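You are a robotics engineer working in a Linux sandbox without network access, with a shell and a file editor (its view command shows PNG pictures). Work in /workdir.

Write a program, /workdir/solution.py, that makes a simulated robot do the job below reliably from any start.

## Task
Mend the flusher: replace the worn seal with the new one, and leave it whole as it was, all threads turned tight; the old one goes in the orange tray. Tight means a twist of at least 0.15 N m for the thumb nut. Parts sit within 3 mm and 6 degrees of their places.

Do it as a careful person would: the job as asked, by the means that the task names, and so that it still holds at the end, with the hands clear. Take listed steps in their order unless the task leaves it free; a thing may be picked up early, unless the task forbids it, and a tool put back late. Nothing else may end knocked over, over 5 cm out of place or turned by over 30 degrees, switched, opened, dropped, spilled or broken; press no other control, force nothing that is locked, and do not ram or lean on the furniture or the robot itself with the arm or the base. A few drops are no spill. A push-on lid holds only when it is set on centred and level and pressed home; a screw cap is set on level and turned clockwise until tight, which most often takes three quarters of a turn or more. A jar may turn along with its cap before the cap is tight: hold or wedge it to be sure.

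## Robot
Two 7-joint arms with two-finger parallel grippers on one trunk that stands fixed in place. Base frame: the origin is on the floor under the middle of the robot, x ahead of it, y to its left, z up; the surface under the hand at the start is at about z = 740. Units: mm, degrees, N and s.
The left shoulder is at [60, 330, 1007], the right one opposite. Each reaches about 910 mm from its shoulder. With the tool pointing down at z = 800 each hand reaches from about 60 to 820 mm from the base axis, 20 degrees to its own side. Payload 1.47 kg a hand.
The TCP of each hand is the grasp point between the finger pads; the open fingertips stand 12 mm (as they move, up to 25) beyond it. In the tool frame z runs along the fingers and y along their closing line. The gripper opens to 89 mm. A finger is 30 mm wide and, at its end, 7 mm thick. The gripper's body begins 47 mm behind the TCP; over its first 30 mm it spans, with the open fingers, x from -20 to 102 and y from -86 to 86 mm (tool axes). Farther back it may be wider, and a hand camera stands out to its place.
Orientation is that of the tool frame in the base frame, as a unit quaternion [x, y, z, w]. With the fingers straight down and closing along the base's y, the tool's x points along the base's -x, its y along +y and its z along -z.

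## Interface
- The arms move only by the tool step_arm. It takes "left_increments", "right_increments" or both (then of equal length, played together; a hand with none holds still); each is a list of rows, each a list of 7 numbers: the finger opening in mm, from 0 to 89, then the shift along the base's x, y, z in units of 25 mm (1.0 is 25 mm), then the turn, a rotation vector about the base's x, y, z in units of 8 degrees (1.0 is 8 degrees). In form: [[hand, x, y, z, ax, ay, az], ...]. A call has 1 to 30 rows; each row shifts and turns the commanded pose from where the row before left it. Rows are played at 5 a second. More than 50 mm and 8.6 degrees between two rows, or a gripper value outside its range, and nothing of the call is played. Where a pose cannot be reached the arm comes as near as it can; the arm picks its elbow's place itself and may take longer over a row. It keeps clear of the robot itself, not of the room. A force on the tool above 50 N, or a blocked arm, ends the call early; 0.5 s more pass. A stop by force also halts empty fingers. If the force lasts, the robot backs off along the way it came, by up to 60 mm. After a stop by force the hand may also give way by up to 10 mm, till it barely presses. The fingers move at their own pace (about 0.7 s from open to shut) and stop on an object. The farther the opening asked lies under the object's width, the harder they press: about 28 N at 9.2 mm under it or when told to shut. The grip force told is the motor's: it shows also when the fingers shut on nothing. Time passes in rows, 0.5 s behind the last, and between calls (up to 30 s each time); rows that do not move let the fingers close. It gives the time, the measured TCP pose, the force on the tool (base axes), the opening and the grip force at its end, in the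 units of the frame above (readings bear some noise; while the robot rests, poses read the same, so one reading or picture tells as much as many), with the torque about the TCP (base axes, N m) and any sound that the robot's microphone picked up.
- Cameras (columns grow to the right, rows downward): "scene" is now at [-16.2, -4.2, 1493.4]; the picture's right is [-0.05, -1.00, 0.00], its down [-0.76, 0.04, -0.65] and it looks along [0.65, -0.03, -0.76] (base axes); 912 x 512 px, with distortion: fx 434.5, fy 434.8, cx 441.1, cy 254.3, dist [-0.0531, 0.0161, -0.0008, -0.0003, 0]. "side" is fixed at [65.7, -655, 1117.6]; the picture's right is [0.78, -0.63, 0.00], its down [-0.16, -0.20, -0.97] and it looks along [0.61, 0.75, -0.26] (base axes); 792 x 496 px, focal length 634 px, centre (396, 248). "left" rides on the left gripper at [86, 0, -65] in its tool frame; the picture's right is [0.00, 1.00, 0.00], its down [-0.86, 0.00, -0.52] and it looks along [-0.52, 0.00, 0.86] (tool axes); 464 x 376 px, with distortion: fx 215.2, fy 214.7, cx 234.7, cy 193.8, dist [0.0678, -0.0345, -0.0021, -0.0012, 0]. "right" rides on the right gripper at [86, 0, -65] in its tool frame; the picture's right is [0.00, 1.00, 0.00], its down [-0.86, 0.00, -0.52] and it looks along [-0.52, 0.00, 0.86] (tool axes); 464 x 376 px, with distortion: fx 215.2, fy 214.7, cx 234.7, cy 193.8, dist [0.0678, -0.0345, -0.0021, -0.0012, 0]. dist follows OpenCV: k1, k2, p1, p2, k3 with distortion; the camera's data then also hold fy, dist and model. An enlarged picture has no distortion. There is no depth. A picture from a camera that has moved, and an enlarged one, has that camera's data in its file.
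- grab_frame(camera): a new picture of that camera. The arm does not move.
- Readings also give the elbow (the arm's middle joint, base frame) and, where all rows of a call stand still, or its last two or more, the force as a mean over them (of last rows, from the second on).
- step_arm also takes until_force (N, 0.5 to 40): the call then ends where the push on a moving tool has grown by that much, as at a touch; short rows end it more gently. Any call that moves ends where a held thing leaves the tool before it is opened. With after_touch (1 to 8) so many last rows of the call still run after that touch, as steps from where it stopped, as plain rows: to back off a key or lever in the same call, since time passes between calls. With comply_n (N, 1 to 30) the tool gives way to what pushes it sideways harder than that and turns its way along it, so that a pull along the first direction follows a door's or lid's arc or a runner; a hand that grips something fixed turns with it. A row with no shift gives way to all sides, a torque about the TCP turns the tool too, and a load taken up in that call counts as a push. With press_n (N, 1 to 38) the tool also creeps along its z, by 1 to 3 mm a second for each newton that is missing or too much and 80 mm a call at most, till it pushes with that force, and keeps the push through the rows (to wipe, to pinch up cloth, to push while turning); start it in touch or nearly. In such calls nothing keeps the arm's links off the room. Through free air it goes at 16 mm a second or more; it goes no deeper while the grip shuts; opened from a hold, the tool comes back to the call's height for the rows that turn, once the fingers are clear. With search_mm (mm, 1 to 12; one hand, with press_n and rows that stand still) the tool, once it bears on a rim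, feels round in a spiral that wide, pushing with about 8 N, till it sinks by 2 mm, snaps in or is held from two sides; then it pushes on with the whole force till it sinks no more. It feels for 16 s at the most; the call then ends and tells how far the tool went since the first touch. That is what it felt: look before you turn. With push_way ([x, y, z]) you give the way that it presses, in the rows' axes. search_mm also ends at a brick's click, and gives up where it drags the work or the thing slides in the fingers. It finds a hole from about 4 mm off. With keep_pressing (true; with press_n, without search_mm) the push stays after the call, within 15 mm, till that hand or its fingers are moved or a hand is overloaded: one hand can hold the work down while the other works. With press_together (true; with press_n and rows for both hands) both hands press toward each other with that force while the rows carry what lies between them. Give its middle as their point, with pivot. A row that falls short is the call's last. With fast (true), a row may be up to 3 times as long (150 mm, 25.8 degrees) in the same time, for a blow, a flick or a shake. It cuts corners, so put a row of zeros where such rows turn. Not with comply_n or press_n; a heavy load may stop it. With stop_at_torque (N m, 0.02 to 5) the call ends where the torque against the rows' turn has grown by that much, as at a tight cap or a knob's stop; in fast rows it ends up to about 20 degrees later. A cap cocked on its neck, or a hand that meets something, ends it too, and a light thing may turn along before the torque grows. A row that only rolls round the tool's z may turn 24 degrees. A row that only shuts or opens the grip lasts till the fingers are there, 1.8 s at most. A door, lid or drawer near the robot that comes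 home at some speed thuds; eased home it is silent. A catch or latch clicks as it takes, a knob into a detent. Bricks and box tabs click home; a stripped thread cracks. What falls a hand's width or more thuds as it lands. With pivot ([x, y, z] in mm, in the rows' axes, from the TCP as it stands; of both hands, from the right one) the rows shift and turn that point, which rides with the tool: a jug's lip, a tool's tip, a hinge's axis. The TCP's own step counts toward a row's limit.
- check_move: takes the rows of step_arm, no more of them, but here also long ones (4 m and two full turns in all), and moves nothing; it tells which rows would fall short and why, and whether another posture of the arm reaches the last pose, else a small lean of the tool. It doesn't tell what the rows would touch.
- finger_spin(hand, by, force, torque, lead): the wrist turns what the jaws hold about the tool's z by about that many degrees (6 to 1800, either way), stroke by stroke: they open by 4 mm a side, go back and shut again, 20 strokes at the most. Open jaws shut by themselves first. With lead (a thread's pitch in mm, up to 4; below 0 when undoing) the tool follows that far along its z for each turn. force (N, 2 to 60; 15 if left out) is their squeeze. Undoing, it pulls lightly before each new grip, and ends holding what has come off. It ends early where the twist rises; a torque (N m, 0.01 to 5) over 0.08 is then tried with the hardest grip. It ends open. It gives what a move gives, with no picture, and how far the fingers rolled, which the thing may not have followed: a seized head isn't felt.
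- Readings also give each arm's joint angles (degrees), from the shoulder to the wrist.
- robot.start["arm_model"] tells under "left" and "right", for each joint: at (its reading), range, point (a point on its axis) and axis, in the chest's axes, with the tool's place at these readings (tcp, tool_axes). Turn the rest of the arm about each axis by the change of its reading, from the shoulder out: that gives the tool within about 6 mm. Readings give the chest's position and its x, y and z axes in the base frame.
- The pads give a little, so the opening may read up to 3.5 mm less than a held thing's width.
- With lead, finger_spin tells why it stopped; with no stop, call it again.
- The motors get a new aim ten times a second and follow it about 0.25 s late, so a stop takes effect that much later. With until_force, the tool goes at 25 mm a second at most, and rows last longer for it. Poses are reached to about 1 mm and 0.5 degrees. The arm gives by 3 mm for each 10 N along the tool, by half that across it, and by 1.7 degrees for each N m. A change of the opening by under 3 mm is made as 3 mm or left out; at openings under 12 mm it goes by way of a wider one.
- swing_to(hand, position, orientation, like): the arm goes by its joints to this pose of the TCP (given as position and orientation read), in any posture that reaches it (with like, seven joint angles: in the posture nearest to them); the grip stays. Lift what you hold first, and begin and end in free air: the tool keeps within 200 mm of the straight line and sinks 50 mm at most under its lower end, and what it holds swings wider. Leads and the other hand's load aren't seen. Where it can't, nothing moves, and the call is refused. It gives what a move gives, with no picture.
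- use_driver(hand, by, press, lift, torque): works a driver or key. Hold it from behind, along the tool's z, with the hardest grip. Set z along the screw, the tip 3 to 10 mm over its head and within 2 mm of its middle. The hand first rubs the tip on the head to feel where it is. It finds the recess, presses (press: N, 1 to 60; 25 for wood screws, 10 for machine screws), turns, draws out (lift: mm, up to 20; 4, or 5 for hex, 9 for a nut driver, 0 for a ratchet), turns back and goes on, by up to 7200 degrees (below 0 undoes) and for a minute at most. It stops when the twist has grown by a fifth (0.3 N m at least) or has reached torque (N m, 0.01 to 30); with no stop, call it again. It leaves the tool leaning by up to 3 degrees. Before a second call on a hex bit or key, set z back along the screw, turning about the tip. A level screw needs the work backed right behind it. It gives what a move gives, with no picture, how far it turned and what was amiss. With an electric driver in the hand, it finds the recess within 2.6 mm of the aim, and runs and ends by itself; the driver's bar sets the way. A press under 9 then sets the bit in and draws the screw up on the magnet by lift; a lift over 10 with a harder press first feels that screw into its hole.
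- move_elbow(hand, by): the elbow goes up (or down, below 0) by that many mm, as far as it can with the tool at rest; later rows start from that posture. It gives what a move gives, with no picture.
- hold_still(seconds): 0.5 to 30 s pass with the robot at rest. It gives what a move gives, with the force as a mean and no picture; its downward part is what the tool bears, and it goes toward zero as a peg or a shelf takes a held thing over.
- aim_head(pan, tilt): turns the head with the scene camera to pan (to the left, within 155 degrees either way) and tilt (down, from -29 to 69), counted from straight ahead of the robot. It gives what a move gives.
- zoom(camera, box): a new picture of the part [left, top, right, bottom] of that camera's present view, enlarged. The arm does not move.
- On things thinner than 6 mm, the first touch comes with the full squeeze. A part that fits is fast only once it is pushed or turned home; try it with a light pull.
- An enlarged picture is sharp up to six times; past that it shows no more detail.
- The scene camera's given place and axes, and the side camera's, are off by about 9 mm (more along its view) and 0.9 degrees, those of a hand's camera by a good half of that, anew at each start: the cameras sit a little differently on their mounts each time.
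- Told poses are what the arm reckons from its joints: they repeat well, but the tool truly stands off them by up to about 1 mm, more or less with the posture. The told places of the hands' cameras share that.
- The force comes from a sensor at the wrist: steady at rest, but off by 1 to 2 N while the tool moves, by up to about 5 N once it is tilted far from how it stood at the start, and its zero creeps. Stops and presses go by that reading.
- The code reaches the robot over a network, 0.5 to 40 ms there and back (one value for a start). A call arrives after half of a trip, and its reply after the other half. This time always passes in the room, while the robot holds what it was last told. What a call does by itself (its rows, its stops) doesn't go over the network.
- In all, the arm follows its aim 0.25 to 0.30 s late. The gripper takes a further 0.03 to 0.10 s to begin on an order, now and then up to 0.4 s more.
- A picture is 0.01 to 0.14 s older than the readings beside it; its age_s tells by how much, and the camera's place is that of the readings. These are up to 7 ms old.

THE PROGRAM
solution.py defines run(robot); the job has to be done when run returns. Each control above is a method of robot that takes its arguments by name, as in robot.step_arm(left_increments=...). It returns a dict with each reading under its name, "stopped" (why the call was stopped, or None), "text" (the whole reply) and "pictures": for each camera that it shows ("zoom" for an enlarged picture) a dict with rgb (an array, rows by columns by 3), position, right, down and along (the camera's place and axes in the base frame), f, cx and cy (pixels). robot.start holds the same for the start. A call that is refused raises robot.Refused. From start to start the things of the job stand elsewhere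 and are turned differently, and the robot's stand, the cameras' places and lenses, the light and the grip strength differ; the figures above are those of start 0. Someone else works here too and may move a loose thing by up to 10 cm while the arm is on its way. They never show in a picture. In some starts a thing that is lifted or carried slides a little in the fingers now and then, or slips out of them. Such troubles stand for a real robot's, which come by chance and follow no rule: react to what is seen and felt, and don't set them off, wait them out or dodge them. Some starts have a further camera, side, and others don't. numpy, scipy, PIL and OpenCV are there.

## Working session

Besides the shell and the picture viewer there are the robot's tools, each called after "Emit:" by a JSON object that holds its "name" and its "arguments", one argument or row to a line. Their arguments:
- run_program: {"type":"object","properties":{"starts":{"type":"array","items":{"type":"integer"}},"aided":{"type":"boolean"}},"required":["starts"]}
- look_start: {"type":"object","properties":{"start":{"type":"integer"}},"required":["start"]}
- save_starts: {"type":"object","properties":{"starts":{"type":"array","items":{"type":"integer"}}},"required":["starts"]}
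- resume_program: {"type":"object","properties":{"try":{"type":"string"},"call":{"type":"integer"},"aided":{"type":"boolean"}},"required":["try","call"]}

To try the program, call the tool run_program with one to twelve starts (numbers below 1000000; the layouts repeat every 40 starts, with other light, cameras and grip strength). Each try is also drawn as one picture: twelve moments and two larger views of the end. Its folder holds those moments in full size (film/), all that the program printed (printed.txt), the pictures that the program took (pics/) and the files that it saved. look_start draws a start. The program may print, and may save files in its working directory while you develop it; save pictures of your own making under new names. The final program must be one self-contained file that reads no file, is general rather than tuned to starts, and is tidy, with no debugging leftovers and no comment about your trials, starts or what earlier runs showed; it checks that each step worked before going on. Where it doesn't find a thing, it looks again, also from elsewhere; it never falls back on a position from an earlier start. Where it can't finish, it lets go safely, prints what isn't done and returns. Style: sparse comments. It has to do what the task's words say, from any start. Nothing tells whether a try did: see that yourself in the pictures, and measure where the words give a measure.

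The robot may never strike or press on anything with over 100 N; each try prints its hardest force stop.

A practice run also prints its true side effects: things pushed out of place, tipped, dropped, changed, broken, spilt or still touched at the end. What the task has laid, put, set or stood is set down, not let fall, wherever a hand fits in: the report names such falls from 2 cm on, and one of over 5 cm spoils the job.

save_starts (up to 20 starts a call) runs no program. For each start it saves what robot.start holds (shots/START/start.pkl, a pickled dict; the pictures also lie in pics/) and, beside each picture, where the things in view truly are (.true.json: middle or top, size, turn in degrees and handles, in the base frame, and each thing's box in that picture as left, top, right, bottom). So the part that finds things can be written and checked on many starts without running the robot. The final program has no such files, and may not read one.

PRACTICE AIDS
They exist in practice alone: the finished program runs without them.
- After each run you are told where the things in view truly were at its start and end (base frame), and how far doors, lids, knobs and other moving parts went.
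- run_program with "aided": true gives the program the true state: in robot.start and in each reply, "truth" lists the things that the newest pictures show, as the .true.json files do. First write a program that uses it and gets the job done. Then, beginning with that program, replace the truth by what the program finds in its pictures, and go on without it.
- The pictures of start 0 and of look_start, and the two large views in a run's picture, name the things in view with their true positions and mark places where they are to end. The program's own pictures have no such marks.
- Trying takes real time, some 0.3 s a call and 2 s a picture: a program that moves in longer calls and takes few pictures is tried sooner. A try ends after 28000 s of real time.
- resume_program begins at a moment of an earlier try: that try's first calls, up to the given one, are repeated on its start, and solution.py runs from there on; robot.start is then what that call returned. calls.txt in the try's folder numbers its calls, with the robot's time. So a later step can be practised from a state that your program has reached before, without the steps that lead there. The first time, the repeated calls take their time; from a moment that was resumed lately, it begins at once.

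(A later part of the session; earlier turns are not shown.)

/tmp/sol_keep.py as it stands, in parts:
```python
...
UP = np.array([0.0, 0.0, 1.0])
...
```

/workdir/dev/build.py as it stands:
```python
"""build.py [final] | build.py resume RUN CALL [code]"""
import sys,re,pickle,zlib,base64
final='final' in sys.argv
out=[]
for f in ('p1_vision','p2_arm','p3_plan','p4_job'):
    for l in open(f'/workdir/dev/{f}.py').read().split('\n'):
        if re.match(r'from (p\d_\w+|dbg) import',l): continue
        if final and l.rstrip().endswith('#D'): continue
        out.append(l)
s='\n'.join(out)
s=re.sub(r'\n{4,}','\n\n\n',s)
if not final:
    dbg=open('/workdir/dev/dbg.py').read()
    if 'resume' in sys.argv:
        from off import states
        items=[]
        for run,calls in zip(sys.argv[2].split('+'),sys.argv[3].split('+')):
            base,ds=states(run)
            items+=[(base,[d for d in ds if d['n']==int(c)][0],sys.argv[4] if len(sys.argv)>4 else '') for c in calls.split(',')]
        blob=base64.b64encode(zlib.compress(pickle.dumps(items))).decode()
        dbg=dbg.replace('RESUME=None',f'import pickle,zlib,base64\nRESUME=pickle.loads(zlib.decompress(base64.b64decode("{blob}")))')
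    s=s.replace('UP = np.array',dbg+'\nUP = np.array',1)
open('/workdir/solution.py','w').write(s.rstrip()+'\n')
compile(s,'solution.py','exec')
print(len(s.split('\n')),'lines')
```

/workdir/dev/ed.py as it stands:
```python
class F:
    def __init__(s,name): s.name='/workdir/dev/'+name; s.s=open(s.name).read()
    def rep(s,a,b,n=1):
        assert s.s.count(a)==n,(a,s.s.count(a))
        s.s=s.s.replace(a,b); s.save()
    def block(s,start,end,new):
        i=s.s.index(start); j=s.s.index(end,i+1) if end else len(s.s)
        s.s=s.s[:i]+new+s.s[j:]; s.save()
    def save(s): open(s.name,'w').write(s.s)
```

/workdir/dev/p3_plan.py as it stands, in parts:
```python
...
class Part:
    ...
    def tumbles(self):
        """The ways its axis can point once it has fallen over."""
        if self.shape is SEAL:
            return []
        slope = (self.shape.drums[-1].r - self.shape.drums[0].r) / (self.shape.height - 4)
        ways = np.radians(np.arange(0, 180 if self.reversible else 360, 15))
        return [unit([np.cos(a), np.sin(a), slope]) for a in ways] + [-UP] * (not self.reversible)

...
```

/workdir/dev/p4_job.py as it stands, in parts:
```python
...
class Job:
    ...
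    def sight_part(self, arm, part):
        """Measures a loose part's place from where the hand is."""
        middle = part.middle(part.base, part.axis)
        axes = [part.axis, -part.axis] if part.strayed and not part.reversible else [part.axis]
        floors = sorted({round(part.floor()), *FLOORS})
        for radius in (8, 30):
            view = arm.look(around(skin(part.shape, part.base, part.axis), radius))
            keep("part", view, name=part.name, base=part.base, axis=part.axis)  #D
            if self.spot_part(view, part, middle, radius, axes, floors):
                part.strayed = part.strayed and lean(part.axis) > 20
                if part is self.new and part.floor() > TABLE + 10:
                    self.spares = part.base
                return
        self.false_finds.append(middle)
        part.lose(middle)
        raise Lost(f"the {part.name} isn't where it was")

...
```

Emit:
{"name": "resume_program", "arguments": {
  "try": "027_start103",
  "call": 424,
  "aided": true
}}

```text
start 103: the program ran to its end; ended at 980 s after 24 calls; force stops 0; side effects: none; picture: runs/028_start103/film.png
truly, at the start (base frame, mm): valve seat middle [580.0, 224.0, 813.0], turned -106.0 degrees; new seal middle [661.0, 351.0, 757.0], turned -112.0 degrees; valve cage middle [580.0, 224.0, 816.0], turned -106.0 degrees; thumb nut middle [580.0, 224.0, 864.0], turned -106.0 degrees; rod cap middle [580.0, 224.0, 884.0], turned -106.0 degrees; worn seal middle [580.0, 224.0, 793.0], turned -106.0 degrees; orange tray top [697.0, -246.0, 744.0], turned -88.0 degrees; spares tray middle [661.0, 351.0, 749.0], turned -112.0 degrees
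truly, at the end (base frame, mm): valve seat middle [580.0, 224.0, 813.0], turned -106.0 degrees; new seal middle [581.0, 223.0, 793.0], turned -107.0 degrees; valve cage middle [581.0, 223.0, 816.0], turned -107.0 degrees; thumb nut middle [580.0, 224.0, 864.0], turned -105.0 degrees; rod cap middle [580.0, 224.0, 884.0], turned -108.0 degrees; worn seal middle [700.0, -247.0, 747.0], turned -146.0 degrees; orange tray top [697.0, -246.0, 744.0], turned -88.0 degrees
```

```bash
cd /workdir/runs; cut -c1-130 028_start103/log.txt | grep -v flusher; sed 's/j\[.*\] \(None\|stopped\)/\1/' 028_start103/trace.txt | tail -9 | cut -c1-190; cd ../dev; python3 build.py resume 027_start103 211,235,259,284,311,424 '
part=arm.part
job.over_flusher(arm,[arm.hold],part,(part.home,ROD+12),ROD+12,part.shape.radius+10)
arm.grip(part.width+14)
arm.grip(part.width-12)
'
```

```text
[425 953s]       # hold_still {'seconds': 0.5} | None [] [330.1, -450.4, 1132.6] 61.9 [-18. -33.  -4. 120.  -2.  94.   2.]
[429 956s]   rod (0.7, ([-0.3,  1.3,  0. ]), 'err [ 1.2 -0.5]')
[430 958s]       # hold_still {'seconds': 0.5} | None [] [330.2, -450.3, 1132.6] 61.9 [-18. -33.  -4. 120.  -2.  94.   2.]
[431 958s]   hold rod cap 0.69 [-0.9  0.2 -0. ] | 0.71 [ 0.5  0.  -1. ] [-0.9  0.4  0. ]  true err [ 0.7 -0.3  0.1]
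[436 965s] STEP ['rod cap'] []
[438 965s]   level rod cap 0.61 0.72 [-0.7  0.2  1.5] AWAY
[438 965s] STEP ['rod cap'] []
[440 966s]   level rod cap 0.58 0.7 [-0.8  0.2  1.5] AWAY
[443 973s]       # step_arm {'until_force': 22} | stopped in row 21 (left hand): the force on the tool changed by as much as was a
[446 976s]   level rod cap 0.69 0.7 [-0.4  0.4  0.3] home
[446 976s] STEP ['rod cap'] []
437 965.4 step_arm left n1 g38 d[-1.7  0.2  3.3] p[581.3, 223.5, 941.6] F[0.8, -0.2, 0.3] T[0.04, 0.12, 0.0] w38.2 None []
439 966.4 step_arm left n1 g38 d[ 0.3 -0.7 -3.7] p[581.3, 223.5, 938.0] F[0.9, -0.2, 0.6] T[0.04, 0.15, 0.01] w38.2 None []
441 967.8 step_arm left n1 g0 d[0. 0. 0.] p[581.4, 223.5, 937.9] F[0.6, -0.1, 0.6] T[0.03, 0.1, 0.01] w0.0 None []
442 968.5 step_arm left n1 g0 d[ -0.5   0.1 -10.1] p[581.3, 223.5, 928.5] F[1.0, -0.3, 0.7] T[0.07, 0.13, -0.01] w0.0 None []
443 973.2 step_arm left n22 g0 d[ -0.1  -0.1 -25.7] p[581.4, 223.6, 917.6] F[0.8, -0.2, 0.3] T[0.04, 0.13, 0.0] w0.0 stopped in row 21 (left hand): the force on the tool changed by as much a
444 974.6 step_arm left n4 g0 d[ 0.   0.  16.9] p[581.2, 223.0, 934.3] F[0.6, 0.1, 0.3] T[0.01, 0.1, 0.0] w0.0 None []
445 975.9 step_arm left n1 g38 d[ 0.8 -0.3  3.3] p[582.3, 222.9, 937.1] F[0.8, 0.1, 0.2] T[0.0, 0.12, 0.0] w38.2 None []
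447 977.9 step_arm left n6 g38 d[-63.   56.8 194.5] p[518.9, 280.1, 1131.5] F[0.9, -0.4, 0.0] T[0.08, 0.14, 0.0] w38.2 None []
448 979.9 step_arm left n7 g38 d[-188.8  170.3    0.2] p[329.5, 449.4, 1131.2] F[0.8, -0.1, 0.5] T[0.03, 0.12, -0.01] w38.2 None []
1704 lines
```

Emit:
{"name": "resume_program", "arguments": {
  "try": "027_start103",
  "call": 211,
  "aided": true
}}

```text
start 103: the program ran to its end; ended at 873 s after 185 calls; force stops 0; side effects: fv seal on the floor; picture: runs/029_start103/film.png
truly, at the start (base frame, mm): valve seat middle [580.0, 224.0, 813.0], turned -106.0 degrees; new seal middle [661.0, 351.0, 757.0], turned -112.0 degrees; valve cage middle [580.0, 224.0, 816.0], turned -106.0 degrees; thumb nut middle [580.0, 224.0, 864.0], turned -106.0 degrees; rod cap middle [580.0, 224.0, 884.0], turned -106.0 degrees; worn seal middle [580.0, 224.0, 793.0], turned -106.0 degrees; orange tray top [697.0, -246.0, 744.0], turned -88.0 degrees; spares tray middle [661.0, 351.0, 749.0], turned -112.0 degrees
truly, at the end (base frame, mm): valve seat middle [581.0, 224.0, 813.0], turned -106.0 degrees; new seal middle [-802.0, 239.0, 23.0], turned 0.0 degrees; lift tube middle [390.0, 89.0, 767.0], turned -131.0 degrees; float middle [450.0, 190.0, 754.0], turned -115.0 degrees; valve cage middle [590.0, 70.0, 781.0], turned -121.0 degrees; thumb nut middle [449.0, 292.0, 746.0], turned -83.0 degrees; rod cap middle [490.0, 111.0, 749.0], turned -122.0 degrees; worn seal middle [700.0, -247.0, 747.0], turned -146.0 degrees; orange tray top [697.0, -246.0, 744.0], turned -88.0 degrees
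Trying again: the new seal isn't on the rod.
Trying again: the new seal can't be found.
Trying again: the new seal can't be found.
Stopped: the new seal can't be found.
Not done: the new seal isn't in its place.
Not done: the lift tube isn't in its place.
Not done: the float isn't in its place.
Not done: the valve cage isn't in its place.
Not done: the thumb nut isn't in its place.
Not done: the rod cap isn't in its place.
```

Emit:
{"name": "resume_program", "arguments": {
  "try": "027_start103",
  "call": 235,
  "aided": true
}}

```text
start 103: the program ran to its end; ended at 988 s after 207 calls; force stops 0; side effects: none; picture: runs/030_start103/film.png
truly, at the start (base frame, mm): valve seat middle [580.0, 224.0, 813.0], turned -106.0 degrees; new seal middle [661.0, 351.0, 757.0], turned -112.0 degrees; valve cage middle [580.0, 224.0, 816.0], turned -106.0 degrees; thumb nut middle [580.0, 224.0, 864.0], turned -106.0 degrees; rod cap middle [580.0, 224.0, 884.0], turned -106.0 degrees; worn seal middle [580.0, 224.0, 793.0], turned -106.0 degrees; orange tray top [697.0, -246.0, 744.0], turned -88.0 degrees; spares tray middle [661.0, 351.0, 749.0], turned -112.0 degrees
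truly, at the end (base frame, mm): valve seat middle [580.0, 224.0, 813.0], turned -106.0 degrees; new seal middle [581.0, 224.0, 793.0], turned -106.0 degrees; lift tube middle [581.0, 224.0, 823.0], turned 22.0 degrees; float middle [582.0, 223.0, 826.0], turned -107.0 degrees; valve cage middle [581.0, 224.0, 816.0], turned -107.0 degrees; thumb nut middle [580.0, 224.0, 864.0], turned -102.0 degrees; rod cap middle [580.0, 224.0, 884.0], turned -108.0 degrees; worn seal middle [700.0, -247.0, 747.0], turned -146.0 degrees; orange tray top [697.0, -246.0, 744.0], turned -88.0 degrees
Trying again: the lift tube isn't on the rod.
The thumb nut is tight at 0.31 N m.
```

Emit:
{"name": "resume_program", "arguments": {
  "try": "027_start103",
  "call": 259,
  "aided": true
}}

```text
start 103: the program ran to its end; ended at 1013 s after 208 calls; force stops 0; side effects: none; picture: runs/031_start103/film.png
truly, at the start (base frame, mm): valve seat middle [580.0, 224.0, 813.0], turned -106.0 degrees; new seal middle [661.0, 351.0, 757.0], turned -112.0 degrees; valve cage middle [580.0, 224.0, 816.0], turned -106.0 degrees; thumb nut middle [580.0, 224.0, 864.0], turned -106.0 degrees; rod cap middle [580.0, 224.0, 884.0], turned -106.0 degrees; worn seal middle [580.0, 224.0, 793.0], turned -106.0 degrees; orange tray top [697.0, -246.0, 744.0], turned -88.0 degrees; spares tray middle [661.0, 351.0, 749.0], turned -112.0 degrees
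truly, at the end (base frame, mm): valve seat middle [580.0, 224.0, 813.0], turned -106.0 degrees; new seal middle [581.0, 224.0, 793.0], turned -106.0 degrees; lift tube middle [580.0, 224.0, 823.0], turned -106.0 degrees; float middle [581.0, 223.0, 826.0], turned 126.0 degrees; valve cage middle [581.0, 224.0, 816.0], turned -107.0 degrees; thumb nut middle [580.0, 224.0, 864.0], turned -103.0 degrees; rod cap middle [580.0, 224.0, 884.0], turned -110.0 degrees; worn seal middle [700.0, -247.0, 747.0], turned -146.0 degrees; orange tray top [697.0, -246.0, 744.0], turned -88.0 degrees
Trying again: the float isn't on the rod.
The thumb nut is tight at 0.31 N m.
```

Emit:
{"name": "resume_program", "arguments": {
  "try": "027_start103",
  "call": 284,
  "aided": true
}}

```text
start 103: the program ran to its end; ended at 1074 s after 205 calls; force stops 0; side effects: none; picture: runs/032_start103/film.png
truly, at the start (base frame, mm): valve seat middle [580.0, 224.0, 813.0], turned -106.0 degrees; new seal middle [661.0, 351.0, 757.0], turned -112.0 degrees; valve cage middle [580.0, 224.0, 816.0], turned -106.0 degrees; thumb nut middle [580.0, 224.0, 864.0], turned -106.0 degrees; rod cap middle [580.0, 224.0, 884.0], turned -106.0 degrees; worn seal middle [580.0, 224.0, 793.0], turned -106.0 degrees; orange tray top [697.0, -246.0, 744.0], turned -88.0 degrees; spares tray middle [661.0, 351.0, 749.0], turned -112.0 degrees
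truly, at the end (base frame, mm): valve seat middle [581.0, 224.0, 813.0], turned -107.0 degrees; new seal middle [581.0, 224.0, 793.0], turned -107.0 degrees; lift tube middle [581.0, 224.0, 823.0], turned -107.0 degrees; float middle [581.0, 223.0, 826.0], turned -107.0 degrees; valve cage middle [581.0, 223.0, 816.0], turned 65.0 degrees; thumb nut middle [581.0, 224.0, 864.0], turned -105.0 degrees; rod cap middle [581.0, 224.0, 884.0], turned -108.0 degrees; worn seal middle [700.0, -247.0, 747.0], turned -146.0 degrees; orange tray top [697.0, -246.0, 744.0], turned -88.0 degrees
Trying again: the valve cage isn't on the rod.
The thumb nut is tight at 0.32 N m.
```

Emit:
{"name": "resume_program", "arguments": {
  "try": "027_start103",
  "call": 311,
  "aided": true
}}

```text
start 103: the program ran to its end; ended at 997 s after 148 calls; force stops 0; side effects: none; picture: runs/033_start103/film.png
truly, at the start (base frame, mm): valve seat middle [580.0, 224.0, 813.0], turned -106.0 degrees; new seal middle [661.0, 351.0, 757.0], turned -112.0 degrees; valve cage middle [580.0, 224.0, 816.0], turned -106.0 degrees; thumb nut middle [580.0, 224.0, 864.0], turned -106.0 degrees; rod cap middle [580.0, 224.0, 884.0], turned -106.0 degrees; worn seal middle [580.0, 224.0, 793.0], turned -106.0 degrees; orange tray top [697.0, -246.0, 744.0], turned -88.0 degrees; spares tray middle [661.0, 351.0, 749.0], turned -112.0 degrees
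truly, at the end (base frame, mm): valve seat middle [579.0, 225.0, 813.0], turned -108.0 degrees; new seal middle [580.0, 225.0, 793.0], turned -108.0 degrees; lift tube middle [579.0, 224.0, 823.0], turned -109.0 degrees; float middle [580.0, 224.0, 826.0], turned -109.0 degrees; valve cage middle [580.0, 224.0, 816.0], turned -109.0 degrees; thumb nut middle [579.0, 225.0, 864.0], turned -99.0 degrees; rod cap middle [579.0, 225.0, 884.0], turned -109.0 degrees; worn seal middle [700.0, -247.0, 747.0], turned -146.0 degrees; orange tray top [697.0, -246.0, 744.0], turned -88.0 degrees
Trying again: the thumb nut isn't on the rod.
The thumb nut is tight at 0.33 N m.
```

Emit:
{"name": "resume_program", "arguments": {
  "try": "027_start103",
  "call": 424,
  "aided": true
}}

```text
start 103: the program ran to its end; ended at 1518 s after 194 calls; force stops 0; side effects: none; picture: runs/034_start103/film.png
truly, at the start (base frame, mm): valve seat middle [580.0, 224.0, 813.0], turned -106.0 degrees; new seal middle [661.0, 351.0, 757.0], turned -112.0 degrees; valve cage middle [580.0, 224.0, 816.0], turned -106.0 degrees; thumb nut middle [580.0, 224.0, 864.0], turned -106.0 degrees; rod cap middle [580.0, 224.0, 884.0], turned -106.0 degrees; worn seal middle [580.0, 224.0, 793.0], turned -106.0 degrees; orange tray top [697.0, -246.0, 744.0], turned -88.0 degrees; spares tray middle [661.0, 351.0, 749.0], turned -112.0 degrees
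truly, at the end (base frame, mm): valve seat middle [580.0, 224.0, 813.0], turned -106.0 degrees; new seal middle [581.0, 223.0, 793.0], turned -107.0 degrees; valve cage middle [581.0, 223.0, 816.0], turned -107.0 degrees; thumb nut middle [580.0, 224.0, 864.0], turned -105.0 degrees; rod cap middle [580.0, 224.0, 884.0], turned 179.0 degrees; worn seal middle [700.0, -247.0, 747.0], turned -146.0 degrees; orange tray top [697.0, -246.0, 744.0], turned -88.0 degrees
Trying again: the rod cap isn't on the rod.
Trying again: the rod cap isn't where it was.
Trying again: the rod cap isn't where it was.
Trying again: the rod cap can't be found.
Trying again: the rod cap isn't where it was.
Trying again: the rod cap isn't where it was.
Trying again: the rod cap can't be found.
```

```bash
cd /workdir/runs; grep -v "flusher\|#\|  rod" 034_start103/log.txt | grep -v "spot.* 0.0$" | cut -c1-150 | head -48;  grep -c "spot.* 0.0$" 034_start103/log.txt
```

```text
[431 958s] induced the rod cap has left the hand
[431 958s] STEP ['thumb nut'] []
[431 958s] STEP ['rod cap'] []
[433 960s]   level rod cap 0.06 0.11 [-2.2 -2.7 11.5] home
[433 960s] TROUBLE the rod cap isn't on the rod
[433 960s] STEP ['thumb nut'] []
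[435 961s]   spot rod cap 150 1 (0.58, (0.0), ([0., 0., 1.]), 'err [-0.3 -1.2 -2.5] tilt 90')
[435 961s] STEP ['thumb nut'] []
[439 969s] TROUBLE the rod cap isn't where it was
[439 969s] STEP ['thumb nut'] []
[441 971s]   spot rod cap 150 1 (0.46, (0.0), ([0., 0., 1.]), 'err [ 0.9 -0.8 -2.5] tilt 90')
[441 971s] STEP ['thumb nut'] []
[444 977s] TROUBLE the rod cap isn't where it was
[444 977s] STEP ['thumb nut'] []
[492 1175s] TROUBLE the rod cap can't be found
[492 1175s] STEP ['thumb nut'] []
[497 1191s]   spot rod cap 150 1 (0.49, (0.0), ([0., 0., 1.]), 'err [ 0.6 -0.9 -2.5] tilt 90')
[497 1191s] STEP ['thumb nut'] []
[500 1197s] TROUBLE the rod cap isn't where it was
[500 1197s] STEP ['thumb nut'] []
[502 1199s]   spot rod cap 150 1 (0.46, (14.0), ([0., 0., 1.]), 'err [ 6.5 -2.1 11.5] tilt 90')
[502 1199s] STEP ['thumb nut'] []
[505 1205s] TROUBLE the rod cap isn't where it was
[505 1205s] STEP ['thumb nut'] []
[560 1406s] TROUBLE the rod cap can't be found
[560 1406s] STEP ['thumb nut'] []
[565 1422s]   spot rod cap 150 25 (0.63, (0.0), ([1. , 0.2, 0. ]), 'err [ 1.7 -1.3  0.2] tilt 90')
[565 1422s] STEP ['thumb nut'] []
[568 1436s]   spot rod cap 8 2 (0.6, (0.3), ([-1. , -0.1, -0. ]), 'err [ 1.3 -0.9  0.3] tilt 90')
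[571 1438s]   spot rod cap 8 2 (0.59, (-0.0), ([-1. , -0.1, -0. ]), 'err [ 1.3 -0.9 -0. ] tilt 90')
[574 1443s]   grip rod cap 22.0 [-3.1 -0.3  1.7]
[575 1444s] STEP ['thumb nut'] ['rod cap']
[578 1448s]   hold rod cap 0.38 [-0. -0.  0.] | 0.64 [ 4.2 -0.6 -4.6] [ 0.3 -0.4 -0.2] SLID true err [ 4.6 -3.7  0.1] tilt 1
[581 1452s]   down rod cap 8.6 [2.6 0.1 0.9]
[584 1455s]   spot rod cap 8 2 (0.67, (0.0), ([0., 0., 1.]), 'err [ 0.7 -0.5 -0.5]')
[584 1455s] STEP ['thumb nut'] []
[592 1481s]   spot rod cap 8 1 (0.63, (0.0), ([0., 0., 1.]), 'err [ 1.1 -0.2 -0.5]')
[595 1486s]   grip rod cap 21.6 [ 0.5 -0.4  0.4]
[596 1487s] STEP ['thumb nut'] ['rod cap']
[603 1493s]   hold rod cap 0.65 [ 0.2 -0.1  0. ] | 0.68 [ 0.8  0.  -0.3] [-0.6 -0.6  0. ]  true err [ 0.9 -0.4  0.1] tilt 1
[607 1501s]    on rod cap -1.9 [-4.9  1.3 17.5]
[610 1505s] STEP ['rod cap'] []
[616 1514s]   level rod cap 0.66 0.68 [-0.3  0.4  0.6] home
[616 1514s] STEP ['rod cap'] []
97
```

```bash
cd /workdir/dev; cat > /tmp/e4.py <<'E'
from ed import F
f=F('p4_job.py')
f.rep('''        axes = [part.axis, -part.axis] if part.strayed and not part.reversible else [part.axis]
''','''        axes = [part.axis, UP, *part.tumbles()] if part.strayed else [part.axis]
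''')
E
PYTHONPATH=. python3 /tmp/e4.py; grep STEP ../runs/027_start96/log.txt | grep -v "\[\]$" | sed 's/STEP \[[^]]*\]//' | tr '\n' ';'; python3 build.py resume 027_start103+027_start96 424+$(grep STEP ../runs/027_start96/log.txt | grep -v "\[\]$" | sed 's/^\[\([0-9]*\) .*/\1/' | tail -6 | paste -sd,) '
part=arm.part
job.over_flusher(arm,[arm.hold],part,(part.home,ROD+12),ROD+12,part.shape.radius+10)
arm.grip(part.width+14)
arm.grip(part.width-12)
'
```

```text
[22 40s]  ['rod cap'];[86 300s]  ['thumb nut'];[105 332s]  ['valve cage'];[125 364s]  ['float'];[145 397s]  ['lift tube'];[164 431s]  ['worn seal'];[187 467s]  ['new seal'];[211 509s]  ['lift tube'];[235 544s]  ['float'];[261 577s]  ['valve cage'];[288 614s]  ['thumb nut'];[398 877s]  ['rod cap'];1704 lines
```

Emit:
{"name": "resume_program", "arguments": {
  "try": "027_start103",
  "call": 424,
  "aided": true
}}

```text
start 103: the program ran to its end; ended at 1064 s after 75 calls; force stops 0; side effects: none; picture: runs/035_start103/film.png
truly, at the start (base frame, mm): valve seat middle [580.0, 224.0, 813.0], turned -106.0 degrees; new seal middle [661.0, 351.0, 757.0], turned -112.0 degrees; valve cage middle [580.0, 224.0, 816.0], turned -106.0 degrees; thumb nut middle [580.0, 224.0, 864.0], turned -106.0 degrees; rod cap middle [580.0, 224.0, 884.0], turned -106.0 degrees; worn seal middle [580.0, 224.0, 793.0], turned -106.0 degrees; orange tray top [697.0, -246.0, 744.0], turned -88.0 degrees; spares tray middle [661.0, 351.0, 749.0], turned -112.0 degrees
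truly, at the end (base frame, mm): valve seat middle [580.0, 224.0, 813.0], turned -106.0 degrees; new seal middle [581.0, 223.0, 793.0], turned -107.0 degrees; valve cage middle [581.0, 223.0, 816.0], turned -107.0 degrees; thumb nut middle [580.0, 224.0, 864.0], turned -105.0 degrees; rod cap middle [580.0, 224.0, 884.0], turned -87.0 degrees; worn seal middle [700.0, -247.0, 747.0], turned -146.0 degrees; orange tray top [697.0, -246.0, 744.0], turned -88.0 degrees
Trying again: the rod cap isn't on the rod.
```

Emit:
{"name": "resume_program", "arguments": {
  "try": "027_start96",
  "call": 187,
  "aided": true
}}

```text
start 96: the program ran to its end; ended at 1009 s after 303 calls; force stops 0; side effects: none; picture: runs/036_start96/film.png
truly, at the start (base frame, mm): valve seat middle [708.0, 109.0, 813.0], turned -106.0 degrees; new seal middle [695.0, 432.0, 757.0], turned -98.0 degrees; valve cage middle [708.0, 109.0, 816.0], turned -106.0 degrees; thumb nut middle [708.0, 109.0, 864.0], turned -106.0 degrees; rod cap middle [708.0, 109.0, 884.0], turned -106.0 degrees; worn seal middle [708.0, 109.0, 793.0], turned -106.0 degrees; orange tray top [750.0, -143.0, 744.0], turned -61.0 degrees
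truly, at the end (base frame, mm): valve seat middle [389.0, 404.0, 813.0], turned -66.0 degrees; new seal middle [389.0, 404.0, 793.0], turned 174.0 degrees; valve cage middle [389.0, 404.0, 816.0], turned -66.0 degrees; thumb nut middle [389.0, 404.0, 864.0], turned -67.0 degrees; rod cap middle [389.0, 404.0, 884.0], turned -65.0 degrees; worn seal middle [750.0, -140.0, 747.0], turned -121.0 degrees; orange tray top [750.0, -143.0, 744.0], turned -61.0 degrees
Trying again: the new seal isn't on the rod.
The thumb nut is tight at 0.30 N m.
Trying again: the flusher is out of reach.
Trying again: something is in the hand's way.
Trying again: something is in the hand's way.
Stopped: something is in the hand's way.
While clearing the left hand: something is in the hand's way.
Not done: the rod cap isn't in its place.
```

Emit:
{"name": "resume_program", "arguments": {
  "try": "027_start96",
  "call": 211,
  "aided": true
}}

```text
start 96: the program ran to its end; ended at 586 s after 38 calls; force stops 0; side effects: none; picture: runs/037_start96/film.png
truly, at the start (base frame, mm): valve seat middle [708.0, 109.0, 813.0], turned -106.0 degrees; new seal middle [695.0, 432.0, 757.0], turned -98.0 degrees; valve cage middle [708.0, 109.0, 816.0], turned -106.0 degrees; thumb nut middle [708.0, 109.0, 864.0], turned -106.0 degrees; rod cap middle [708.0, 109.0, 884.0], turned -106.0 degrees; worn seal middle [708.0, 109.0, 793.0], turned -106.0 degrees; orange tray top [750.0, -143.0, 744.0], turned -61.0 degrees
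truly, at the end (base frame, mm): valve seat middle [708.0, 109.0, 813.0], turned -106.0 degrees; new seal middle [708.0, 109.0, 793.0], turned -128.0 degrees; lift tube middle [402.0, -17.0, 767.0], turned 26.0 degrees; float middle [530.0, 249.0, 754.0], turned -89.0 degrees; valve cage middle [571.0, 30.0, 781.0], turned -117.0 degrees; thumb nut middle [570.0, 149.0, 746.0], turned -111.0 degrees; rod cap middle [630.0, 229.0, 749.0], turned -97.0 degrees; worn seal middle [750.0, -140.0, 747.0], turned -121.0 degrees; orange tray top [750.0, -143.0, 744.0], turned -61.0 degrees; scrap tray middle [750.0, -143.0, 752.0], turned -61.0 degrees
Trying again: the lift tube isn't on the rod.
Trying again: the left arm didn't get where it was sent (fell short).
Trying again: the left arm didn't get where it was sent (fell short).
Stopped: the left arm didn't get where it was sent (fell short).
While clearing the left hand: the left arm didn't get where it was sent (fell short).
While clearing the left hand: the left arm didn't get where it was sent (fell short).
Not done: the lift tube isn't in its place.
Not done: the float isn't in its place.
Not done: the valve cage isn't in its place.
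Not done: the thumb nut isn't in its place.
Not done: the rod cap isn't in its place.
```

Emit:
{"name": "resume_program", "arguments": {
  "try": "027_start96",
  "call": 235,
  "aided": true
}}

```text
start 96: the program ran to its end; ended at 980 s after 223 calls; force stops 0; side effects: none; picture: runs/038_start96/film.png
truly, at the start (base frame, mm): valve seat middle [708.0, 109.0, 813.0], turned -106.0 degrees; new seal middle [695.0, 432.0, 757.0], turned -98.0 degrees; valve cage middle [708.0, 109.0, 816.0], turned -106.0 degrees; thumb nut middle [708.0, 109.0, 864.0], turned -106.0 degrees; rod cap middle [708.0, 109.0, 884.0], turned -106.0 degrees; worn seal middle [708.0, 109.0, 793.0], turned -106.0 degrees; orange tray top [750.0, -143.0, 744.0], turned -61.0 degrees
truly, at the end (base frame, mm): valve seat middle [708.0, 109.0, 813.0], turned -106.0 degrees; new seal middle [707.0, 110.0, 793.0], turned -126.0 degrees; lift tube middle [708.0, 109.0, 823.0], turned -101.0 degrees; float middle [708.0, 110.0, 826.0], turned 150.0 degrees; valve cage middle [707.0, 110.0, 816.0], turned -100.0 degrees; thumb nut middle [708.0, 109.0, 864.0], turned -105.0 degrees; rod cap middle [708.0, 109.0, 884.0], turned -106.0 degrees; worn seal middle [750.0, -140.0, 747.0], turned -121.0 degrees; orange tray top [750.0, -143.0, 744.0], turned -61.0 degrees
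Trying again: the float isn't on the rod.
The thumb nut is tight at 0.30 N m.
```

Emit:
{"name": "resume_program", "arguments": {
  "try": "027_start96",
  "call": 261,
  "aided": true
}}

```text
start 96: the program ran to its end; ended at 1309 s after 204 calls; force stops 0; side effects: fv cage on the floor; picture: runs/039_start96/film.png
truly, at the start (base frame, mm): valve seat middle [708.0, 109.0, 813.0], turned -106.0 degrees; new seal middle [695.0, 432.0, 757.0], turned -98.0 degrees; valve cage middle [708.0, 109.0, 816.0], turned -106.0 degrees; thumb nut middle [708.0, 109.0, 864.0], turned -106.0 degrees; rod cap middle [708.0, 109.0, 884.0], turned -106.0 degrees; worn seal middle [708.0, 109.0, 793.0], turned -106.0 degrees; orange tray top [750.0, -143.0, 744.0], turned -61.0 degrees
truly, at the end (base frame, mm): valve seat middle [708.0, 109.0, 813.0], turned -106.0 degrees; new seal middle [707.0, 110.0, 793.0], turned -126.0 degrees; lift tube middle [708.0, 109.0, 823.0], turned -101.0 degrees; float middle [744.0, 177.0, 762.0], turned -58.0 degrees; valve cage middle [209.0, 317.0, 29.0], turned -80.0 degrees; thumb nut middle [570.0, 149.0, 746.0], turned -111.0 degrees; rod cap middle [630.0, 229.0, 749.0], turned -97.0 degrees; worn seal middle [750.0, -140.0, 747.0], turned -121.0 degrees; orange tray top [750.0, -143.0, 744.0], turned -61.0 degrees
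Trying again: the valve cage isn't on the rod.
Trying again: the valve cage can't be found.
Trying again: the valve cage can't be found.
Stopped: the valve cage can't be found.
Not done: the valve cage isn't in its place.
Not done: the thumb nut isn't in its place.
Not done: the rod cap isn't in its place.
```

Emit:
{"name": "resume_program", "arguments": {
  "try": "027_start96",
  "call": 288,
  "aided": true
}}

```text
start 96: the program ran to its end; ended at 930 s after 148 calls; force stops 0; side effects: none; picture: runs/040_start96/film.png
truly, at the start (base frame, mm): valve seat middle [708.0, 109.0, 813.0], turned -106.0 degrees; new seal middle [695.0, 432.0, 757.0], turned -98.0 degrees; valve cage middle [708.0, 109.0, 816.0], turned -106.0 degrees; thumb nut middle [708.0, 109.0, 864.0], turned -106.0 degrees; rod cap middle [708.0, 109.0, 884.0], turned -106.0 degrees; worn seal middle [708.0, 109.0, 793.0], turned -106.0 degrees; orange tray top [750.0, -143.0, 744.0], turned -61.0 degrees
truly, at the end (base frame, mm): valve seat middle [707.0, 109.0, 813.0], turned -107.0 degrees; new seal middle [707.0, 110.0, 793.0], turned -127.0 degrees; lift tube middle [708.0, 109.0, 823.0], turned -102.0 degrees; float middle [744.0, 177.0, 762.0], turned -58.0 degrees; valve cage middle [707.0, 109.0, 816.0], turned -107.0 degrees; thumb nut middle [707.0, 109.0, 864.0], turned -68.0 degrees; rod cap middle [707.0, 109.0, 884.0], turned -106.0 degrees; worn seal middle [750.0, -140.0, 747.0], turned -121.0 degrees; orange tray top [750.0, -143.0, 744.0], turned -61.0 degrees
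Trying again: the thumb nut isn't on the rod.
The thumb nut is tight at 0.30 N m.
```

Emit:
{"name": "resume_program", "arguments": {
  "try": "027_start96",
  "call": 398,
  "aided": true
}}

```text
start 96: the program ran to its end; ended at 1052 s after 77 calls; force stops 0; side effects: none; picture: runs/041_start96/film.png
truly, at the start (base frame, mm): valve seat middle [708.0, 109.0, 813.0], turned -106.0 degrees; new seal middle [695.0, 432.0, 757.0], turned -98.0 degrees; valve cage middle [708.0, 109.0, 816.0], turned -106.0 degrees; thumb nut middle [708.0, 109.0, 864.0], turned -106.0 degrees; rod cap middle [708.0, 109.0, 884.0], turned -106.0 degrees; worn seal middle [708.0, 109.0, 793.0], turned -106.0 degrees; orange tray top [750.0, -143.0, 744.0], turned -61.0 degrees
truly, at the end (base frame, mm): valve seat middle [707.0, 109.0, 813.0], turned -106.0 degrees; new seal middle [707.0, 110.0, 793.0], turned -127.0 degrees; float middle [744.0, 177.0, 762.0], turned -58.0 degrees; valve cage middle [707.0, 109.0, 816.0], turned -106.0 degrees; thumb nut middle [707.0, 109.0, 864.0], turned -107.0 degrees; rod cap middle [452.0, 88.0, 749.0], turned -159.0 degrees; worn seal middle [750.0, -140.0, 747.0], turned -121.0 degrees; orange tray top [750.0, -143.0, 744.0], turned -61.0 degrees
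Trying again: the rod cap isn't on the rod.
Trying again: there is no flat top under the rod cap.
Trying again: there is no room for the rod cap.
Trying again: there is no room for the rod cap.
Stopped: there is no room for the rod cap.
While clearing the left hand: there is no room for the rod cap.
Not done: the rod cap isn't in its place.
```

```bash
cd /workdir/runs; grep -E "float" 027_start96/log.txt | tail -6 | cut -c1-170; echo ---036; grep -v "spot.* 0.0$" 036_start96/log.txt | awk '/snug/{f=1} f' | grep -v "hold_still" | cut -c1-175 | sed -n '4,40p'
```

```text
[242 549s]   hold float 0.65 [-0.4 -0.5 -0.1] | 0.71 [-0.2 -0.5 -0.4] [ 0.2  0.3 -0. ]  true err [ 0.3  0.1 -0.3]
[249 561s]    on float -0.2 [-0.2  0.7  1.1]
[251 566s] STEP ['float'] []
[254 566s]   level float 0.77 0.78 [ 0.6 -0.5  0.3] home
[254 566s] STEP ['float'] []
[261 577s] STEP ['float'] ['valve cage']
---036
[421 905s]   level thumb nut 0.57 0.59 [ 0.3 -0.2  0.5] home
[421 905s] STEP ['thumb nut'] []
[424 912s]   spot rod cap 8 1 (0.59, (0.0), ([0., 0., 1.]), 'err [ 0.3  1.5 -0.5]')
[427 917s]   grip rod cap 22.0 [ 0.  -0.1  0.2]
[428 918s] STEP ['thumb nut'] ['rod cap']
[431 923s]   flusher 4 [0.69, 0.54, 0.39] err [-0.7  0.6]
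[432 923s]   rod (0.62, ([0.2, 0.2, 0. ]), 'err [-0.5  0.7]')
[434 924s]   hold rod cap 0.63 [-0.  -0.6 -0. ] | 0.67 [ 1.3 -0.5 -0.9] [-0.9 -0.2  0. ]  true err [-0.3  0.6 -0.1]
[437 929s]    caught rod cap -2.7 [0. 0. 0.] [ 0.2 -0.3  0. ] [ 0.   0.5 -0.4]
[438 933s]       # step_arm {'until_force': 22} | None ['heard: snap'] [708.4, 109.0, 903.9] 22.0 [16. 50.  5. 55. -4. 76.  2.]
[438 933s]    on rod cap -0.2 [-7.4  2.9 13.9]
[441 937s] STEP ['rod cap'] []
[444 942s]       # swing_to {'hand': 'left'} | None [] [330.5, 450.2, 1132.7] 38.0 [ -5. -34. -12. 120.  -7.  94.   8.]
[446 945s]   flusher 4 [0.44, 0.35, 0.31] err [-0.8  1.7]
[446 945s]   level rod cap 0.46 0.64 [ 1.4 -0.9  3. ] AWAY
[446 945s] STEP ['rod cap'] []
[448 946s]   flusher 4 [0.62, 0.41, 0.4] err [-0.7  1. ]
[448 946s]   level rod cap 0.64 0.65 [0.5 0.  0.2] home
[451 950s]   grip rod cap 22.0 [-0.8 -1.5 -0.1]
[452 953s] STEP ['thumb nut'] ['rod cap']
[454 954s]   flusher 4 [0.13, 0.12, 0.08] err [29.9 -3.7] tilt 4
[454 954s]   flusher 4 [0.09, 0.07, 0.06] err [29.8 -3. ] tilt 4
[454 954s]   flusher 4 [0.13, 0.12, 0.09] err [ 24.7 -12.7] tilt 4
[455 954s]   flusher 25 [0.28, 0.28, 0.28] err [-2.8  0. ] tilt 2
[455 954s]   flusher 25 [0.19, 0.17, 0.17] err [-8.7 -0.1] tilt 2
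[455 954s]   flusher 25 [0.3, 0.29, 0.27] err [-12.8   0.2] tilt 2
[457 956s]   flusher 150 [0.28, 0.22, 0.22] err [-127.5   47.6]
[457 956s]   flusher 150 [0.24, 0.22, 0.22] err [-94.9  22.6]
[457 956s]   flusher 150 [0.74, 0.47, 0.4] err [-114.9   42.1]
[460 961s]   flusher 4 [0.11, 0.1, 0.09] err [ 15.6 -11.7] tilt 1
[460 961s]   flusher 4 [0.09, 0.07, 0.06] err [ 23.1 -12.4] tilt 1
[460 961s]   flusher 4 [0.12, 0.12, 0.11] err [ 17.2 -10.6] tilt 1
[461 961s]   flusher 25 [0.31, 0.31, 0.29] err [-3.8  0. ] tilt 1
[461 961s]   flusher 25 [0.26, 0.26, 0.22] err [-2.2  0.3] tilt 1
[461 961s]   flusher 25 [0.32, 0.27, 0.24] err [-6.3  0. ] tilt 1
[463 963s]   flusher 150 [0.27, 0.24, 0.22] err [-131.6   65.3] tilt 1
[463 963s]   flusher 150 [0.26, 0.24, 0.23] err [-116.4   48. ] tilt 1
```

```bash
cd /workdir/runs; echo ---037; grep -v "spot.* 0.0$\|hold_still\|  flusher\|  rod" 037_start96/log.txt | cut -c1-190; sed 's/ F\[.*\] w/ w/' 037_start96/trace.txt | tail -14 | cut -c1-170; echo ---041; grep -v "spot.* 0.0$\|hold_still\|  flusher\|  rod" 041_start96/log.txt | cut -c1-190
```

```text
---037
[219 516s] induced the lift tube has left the hand
[219 516s] STEP ['new seal'] []
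[219 516s] STEP ['lift tube'] []
[222 517s]   level lift tube 0.13 0.14 [ 2.6 -2.3  5.3] home
[222 517s] TROUBLE the lift tube isn't on the rod
[222 517s] STEP ['new seal'] []
[224 519s]   spot lift tube 150 25 (0.53, (-8.1), ([-0.9, -0.3, -0.4]), 'err [ 31.  -10.4  -3.4] tilt 101')
[224 519s] STEP ['new seal'] []
[229 539s]   spot lift tube 30 27 (0.59, (-8.0), ([-0.3,  0.9, -0.2]), 'err [-1.1  1.1 -6.7] tilt 101')
[231 559s]       # move_elbow {'hand': 'left', 'by': 300} | None ['left hand out of reach, approached as far as the arm can: row 1'] [515.8, 173.6, 825.9] 40.3 [ -29.   42.   20.  116. -112.
[232 559s]   spot lift tube 8 27 (0.71, (-0.0), ([-0.3,  0.9, -0.2]), 'err [-0.1  0.1  1. ] tilt 101')
[234 564s]       # move_elbow {'hand': 'left', 'by': 300} | None ['left hand out of reach, approached as far as the arm can: row 1'] [514.9, 175.7, 832.6] 40.3 [ -24.   43.   13.  117. -105.
[235 564s]   spot lift tube 8 27 (0.68, (-0.2), ([-0.3,  0.9, -0.2]), 'err [0.1 1.  0.8] tilt 101')
[238 571s]   grip lift tube 23.9 [0.4 0.3 0.2]
[239 572s] STEP ['new seal'] ['lift tube']
[241 575s]       # move_elbow {'hand': 'left', 'by': 300} | None ['left hand out of reach, approached as far as the arm can: row 1'] [448.0, 55.8, 822.5] 23.9 [  42.   36.  -20.   95. -151. 
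[242 577s]       # step_arm {} | None ['left hand out of reach, approached as far as the arm can: row 5 (row 5: joint 5, 6 at its end (1 is at the shoulder); short by 20.0 mm and 8.0 degrees
[242 577s] TROUBLE the left arm didn't get where it was sent (fell short)
[242 577s] STEP ['new seal'] ['lift tube']
[243 578s]       # step_arm {} | None ['left hand out of reach, approached as far as the arm can: row 1 (row 1: joint 5, 6 at its end (1 is at the shoulder); short by 19.0 mm and 7.0 degrees
[243 578s] TROUBLE the left arm didn't get where it was sent (fell short)
[243 578s] STEP ['new seal'] ['lift tube']
[244 578s]       # step_arm {} | None ['left hand out of reach, approached as far as the arm can: row 1 (row 1: joint 5, 6 at its end (1 is at the shoulder); short by 19.0 mm and 7.0 degrees
[244 578s] TROUBLE the left arm didn't get where it was sent (fell short)
[244 578s] Traceback (most recent call last):
  File "solution.py", line 1697, in run
    job.work()
    ~~~~~~~~^^
  File "solution.py", line 1651, in work
    if not self.step():
           ~~~~~~~~~^^
  File "solution.py", line 1620, in step
    self.park(holder, holder)
    ~~~~~~~~~^^^^^^^^^^^^^^^^
  File "solution.py", line 1491, in park
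    self.travel(arm, raised(pose, 35))
    ~~~~~~~~~~~^^^^^^^^^^^^^^^^^^^^^^^
  File "solution.py", line 994, in travel
    arm.move(pose, 28.0 if arm.part else 42.0)
    ~~~~~~~~^^^^^^^^^^^^^^^^^^^^^^^^^^^^^^^^^^
  File "solution.py", line 649, in move
    raise Trouble(f"the {self.side} arm didn't get where it was sent ({self.stopped})")
<run_path>.Trouble: the left arm didn't get where it was sent (fell short)

[245 579s]       # step_arm {} | None ['left hand out of reach, approached as far as the arm can: row 1 (row 1: joint 5, 6 at its end (1 is at the shoulder); short by 19.0 mm and 7.0 degrees
[249 586s]       # step_arm {} | None ['left hand out of reach, approached as far as the arm can: row 4 (row 4: joint 5, 6 at its end (1 is at the shoulder); short by 12.0 mm and 1.0 degrees
236 566.9 step_arm left n1 g40 d[0.4 0.6 0. ] p[515.6, 175.8, 832.1] w40.3 j[ -24.   43.   13.  117. -105.  -54.   26.] None []
237 570.1 step_arm left n13 g40 d[ -0.1   0.1 -62. ] p[515.5, 176.1, 770.2] w40.3 j[ -25.   53.   12.  114. -102.  -52.   17.] None []
238 571.0 step_arm left n1 g12 d[0. 0. 0.] p[515.6, 176.2, 770.2] w23.9 j[ -25.   53.   12.  114. -102.  -52.   17.] None []
239 572.1 step_arm left n3 g12 d[ 0.  0. 30.] p[515.4, 175.5, 800.3] w23.9 j[ -24.   48.   12.  116. -103.  -53.   21.] None []
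240 574.4 step_arm left n7 g12 d[ -66.9 -120.1   23.4] p[447.9, 55.5, 822.6] w23.9 j[  42.   36.  -20.   95. -151.  -50.  126.] None []
241 575.3 move_elbow left n1 g0 d[0 0 0] p[448.0, 55.8, 822.5] w23.9 j[  42.   36.  -20.   95. -151.  -51.  126.] None ['left hand out of reach, approached as far as the 
242 576.9 step_arm left n7 g12 d[ -66.5 -119.9    1.3] p[409.3, -12.3, 823.9] w23.9 j[  46.   71.   -7.   35. -174.  -94.  166.] None ['left hand out of reach, approached
243 577.7 step_arm left n3 g12 d[-27.8 -51.8  -0.1] p[408.4, -12.4, 824.1] w23.9 j[  46.   72.   -7.   34. -174.  -94.  167.] None ['left hand out of reach, approached as
244 578.5 step_arm left n3 g12 d[-26.9 -51.7  -0.3] p[406.9, -13.1, 825.3] w23.9 j[  47.   71.   -7.   35. -174.  -94.  167.] None ['left hand out of reach, approached as
245 579.3 step_arm left n3 g12 d[-25.4 -51.   -1.5] p[407.1, -12.6, 825.0] w23.9 j[  47.   71.   -7.   35. -174.  -94.  167.] None ['left hand out of reach, approached as
246 581.2 step_arm left n17 g12 d[  0.   0. -85.] p[406.7, -12.4, 800.6] w23.9 j[  47.   73.   -8.   36. -173.  -92.  167.] stopped in row 7 (left hand): the force on the
247 582.2 step_arm left n1 g40 d[0. 0. 0.] p[406.7, -12.4, 800.5] w39.9 j[  47.   73.   -8.   36. -173.  -92.  167.] None []
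248 584.5 step_arm left n7 g40 d[ 0.   0.  33.4] p[405.7, -12.0, 833.7] w39.9 j[  47.   70.   -9.   36. -172.  -95.  166.] None []
249 585.8 step_arm left n9 g40 d[-19.2 115.7 298. ] p[397.8, 35.3, 954.5] w39.9 j[  45.   46.   -9.   58. -175.  -95.  170.] None ['left hand out of reach, approached as 
---041
[404 887s]       # step_arm {} | None ['heard: thud'] [687.3, 116.1, 925.8] 35.7 [16. 43.  5. 62. -3. 75.  2.]
[405 888s] induced the rod cap has left the hand
[405 888s] STEP ['thumb nut'] []
[405 888s] STEP ['rod cap'] []
[407 889s]   level rod cap 0.03 0.07 [-0.7  2.  10.5] home
[407 889s] TROUBLE the rod cap isn't on the rod
[407 889s] STEP ['thumb nut'] []
[415 916s]   spot rod cap 150 1 (0.66, (0.0), ([0., 0., 1.]), 'err [-1.5  0.5  0.5] tilt 180')
[415 916s] STEP ['thumb nut'] []
[418 924s]   spot rod cap 8 27 (0.5, (0.0), ([ 0.,  0., -1.]), 'err [-0.   0.4  0.5] tilt 180')
[420 928s]   spot rod cap 8 27 (0.73, (0.0), ([ 0.,  0., -1.]), 'err [0.  1.3 0.5] tilt 180')
[423 934s]   grip rod cap 22.0 [ 0.2 -0.1 -0.4]
[424 935s] STEP ['thumb nut'] ['rod cap']
[427 939s]   hold rod cap 0.66 [ 0.6 -0.6 -0.1] | 0.69 [ 0.5 -0.5  0.1] [-0.1 -1.1 -0.1]  true err [ 7.7 -4.2  8.4] tilt 90
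[430 944s]   down rod cap 6.6 [-0.4  0.4  1. ]
[433 946s]   spot rod cap 8 27 (0.44, (14.0), ([-0.6, -0.8, -0. ]), 'err [ 22.6 -13.8  17. ] tilt 180')
[433 946s] STEP ['thumb nut'] []
[436 951s]   spot rod cap 30 27 (0.74, (0.0), ([ 0.,  0., -1.]), 'err [-1.6  1.4  0.5] tilt 180')
[438 963s]       # move_elbow {'hand': 'left', 'by': 300} | None ['left hand out of reach, approached as far as the arm can: row 1'] [416.8, 115.8, 829.8] 39.1 [ 61.  25. -32. 169.  -7. -66.
[439 963s]   spot rod cap 8 27 (0.74, (0.0), ([ 0.,  0., -1.]), 'err [0.  2.1 0.5] tilt 180')
[442 969s]   grip rod cap 22.0 [ 0.4 -0.4  0.7]
[443 970s] STEP ['thumb nut'] ['rod cap']
[446 975s]   hold rod cap 0.68 [ 0.9 -0.4 -0.1] | 0.65 [ 0.5 -0.4  0.2] [ 1.3 -0.3  1.7]  true err [ 8.1 -4.6  8.1] tilt 90
[449 979s]   down rod cap 5.4 [0.  0.  0.9]
[452 982s]   spot rod cap 8 27 (0.63, (-0.7), ([-0.8,  0.5, -0. ]), 'err [ 0.1  0.2 -0.3] tilt 89')
[452 982s] STEP ['thumb nut'] []
[454 986s]   spot rod cap 8 27 (0.56, (-1.0), ([ 0.8, -0.5,  0. ]), 'err [ 0.9  1.6 -0.6] tilt 89')
[456 991s]   spot rod cap 8 27 (0.6, (-0.8), ([-0.8,  0.5, -0.1]), 'err [ 0.1  0.  -0.4] tilt 89')
[458 996s]   spot rod cap 8 27 (0.61, (0.0), ([-0.8,  0.5,  0. ]), 'err [0.7 1.  0.2] tilt 89')
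[460 998s]   spot rod cap 8 27 (0.61, (0.0), ([-0.8,  0.5,  0. ]), 'err [0.  1.6 0.2] tilt 89')
[463 1004s]   grip rod cap 22.0 [ 0.6 -0.1 -0.4]
[464 1006s] STEP ['thumb nut'] ['rod cap']
[467 1010s]   hold rod cap 0.31 [-0.9 -0.4  0.7] | 0.68 [-13.2  -0.6  -7.9] [-5.   0.5  3.7] SLID true err [-5.7  3.7 15.3] tilt 1
[469 1012s]   down rod cap 23.3 [-0.2  0.   0.6]
[470 1013s] TROUBLE there is no flat top under the rod cap
[470 1013s] STEP ['thumb nut'] ['rod cap']
[470 1013s] TROUBLE there is no room for the rod cap
[470 1013s] STEP ['thumb nut'] ['rod cap']
[470 1013s] TROUBLE there is no room for the rod cap
[470 1013s] STEP ['thumb nut'] ['rod cap']
[470 1013s] TROUBLE there is no room for the rod cap
[470 1013s] Traceback (most recent call last):
  File "solution.py", line 1697, in run
    job.work()
    ~~~~~~~~^^
  File "solution.py", line 1651, in work
    if not self.step():
           ~~~~~~~~~^^
  File "solution.py", line 1626, in step
    self.park(holder, arm)
    ~~~~~~~~~^^^^^^^^^^^^^
  File "solution.py", line 1495, in park
    raise Trouble(f"there is no room for the {part.name}")
<run_path>.Trouble: there is no room for the rod cap
```

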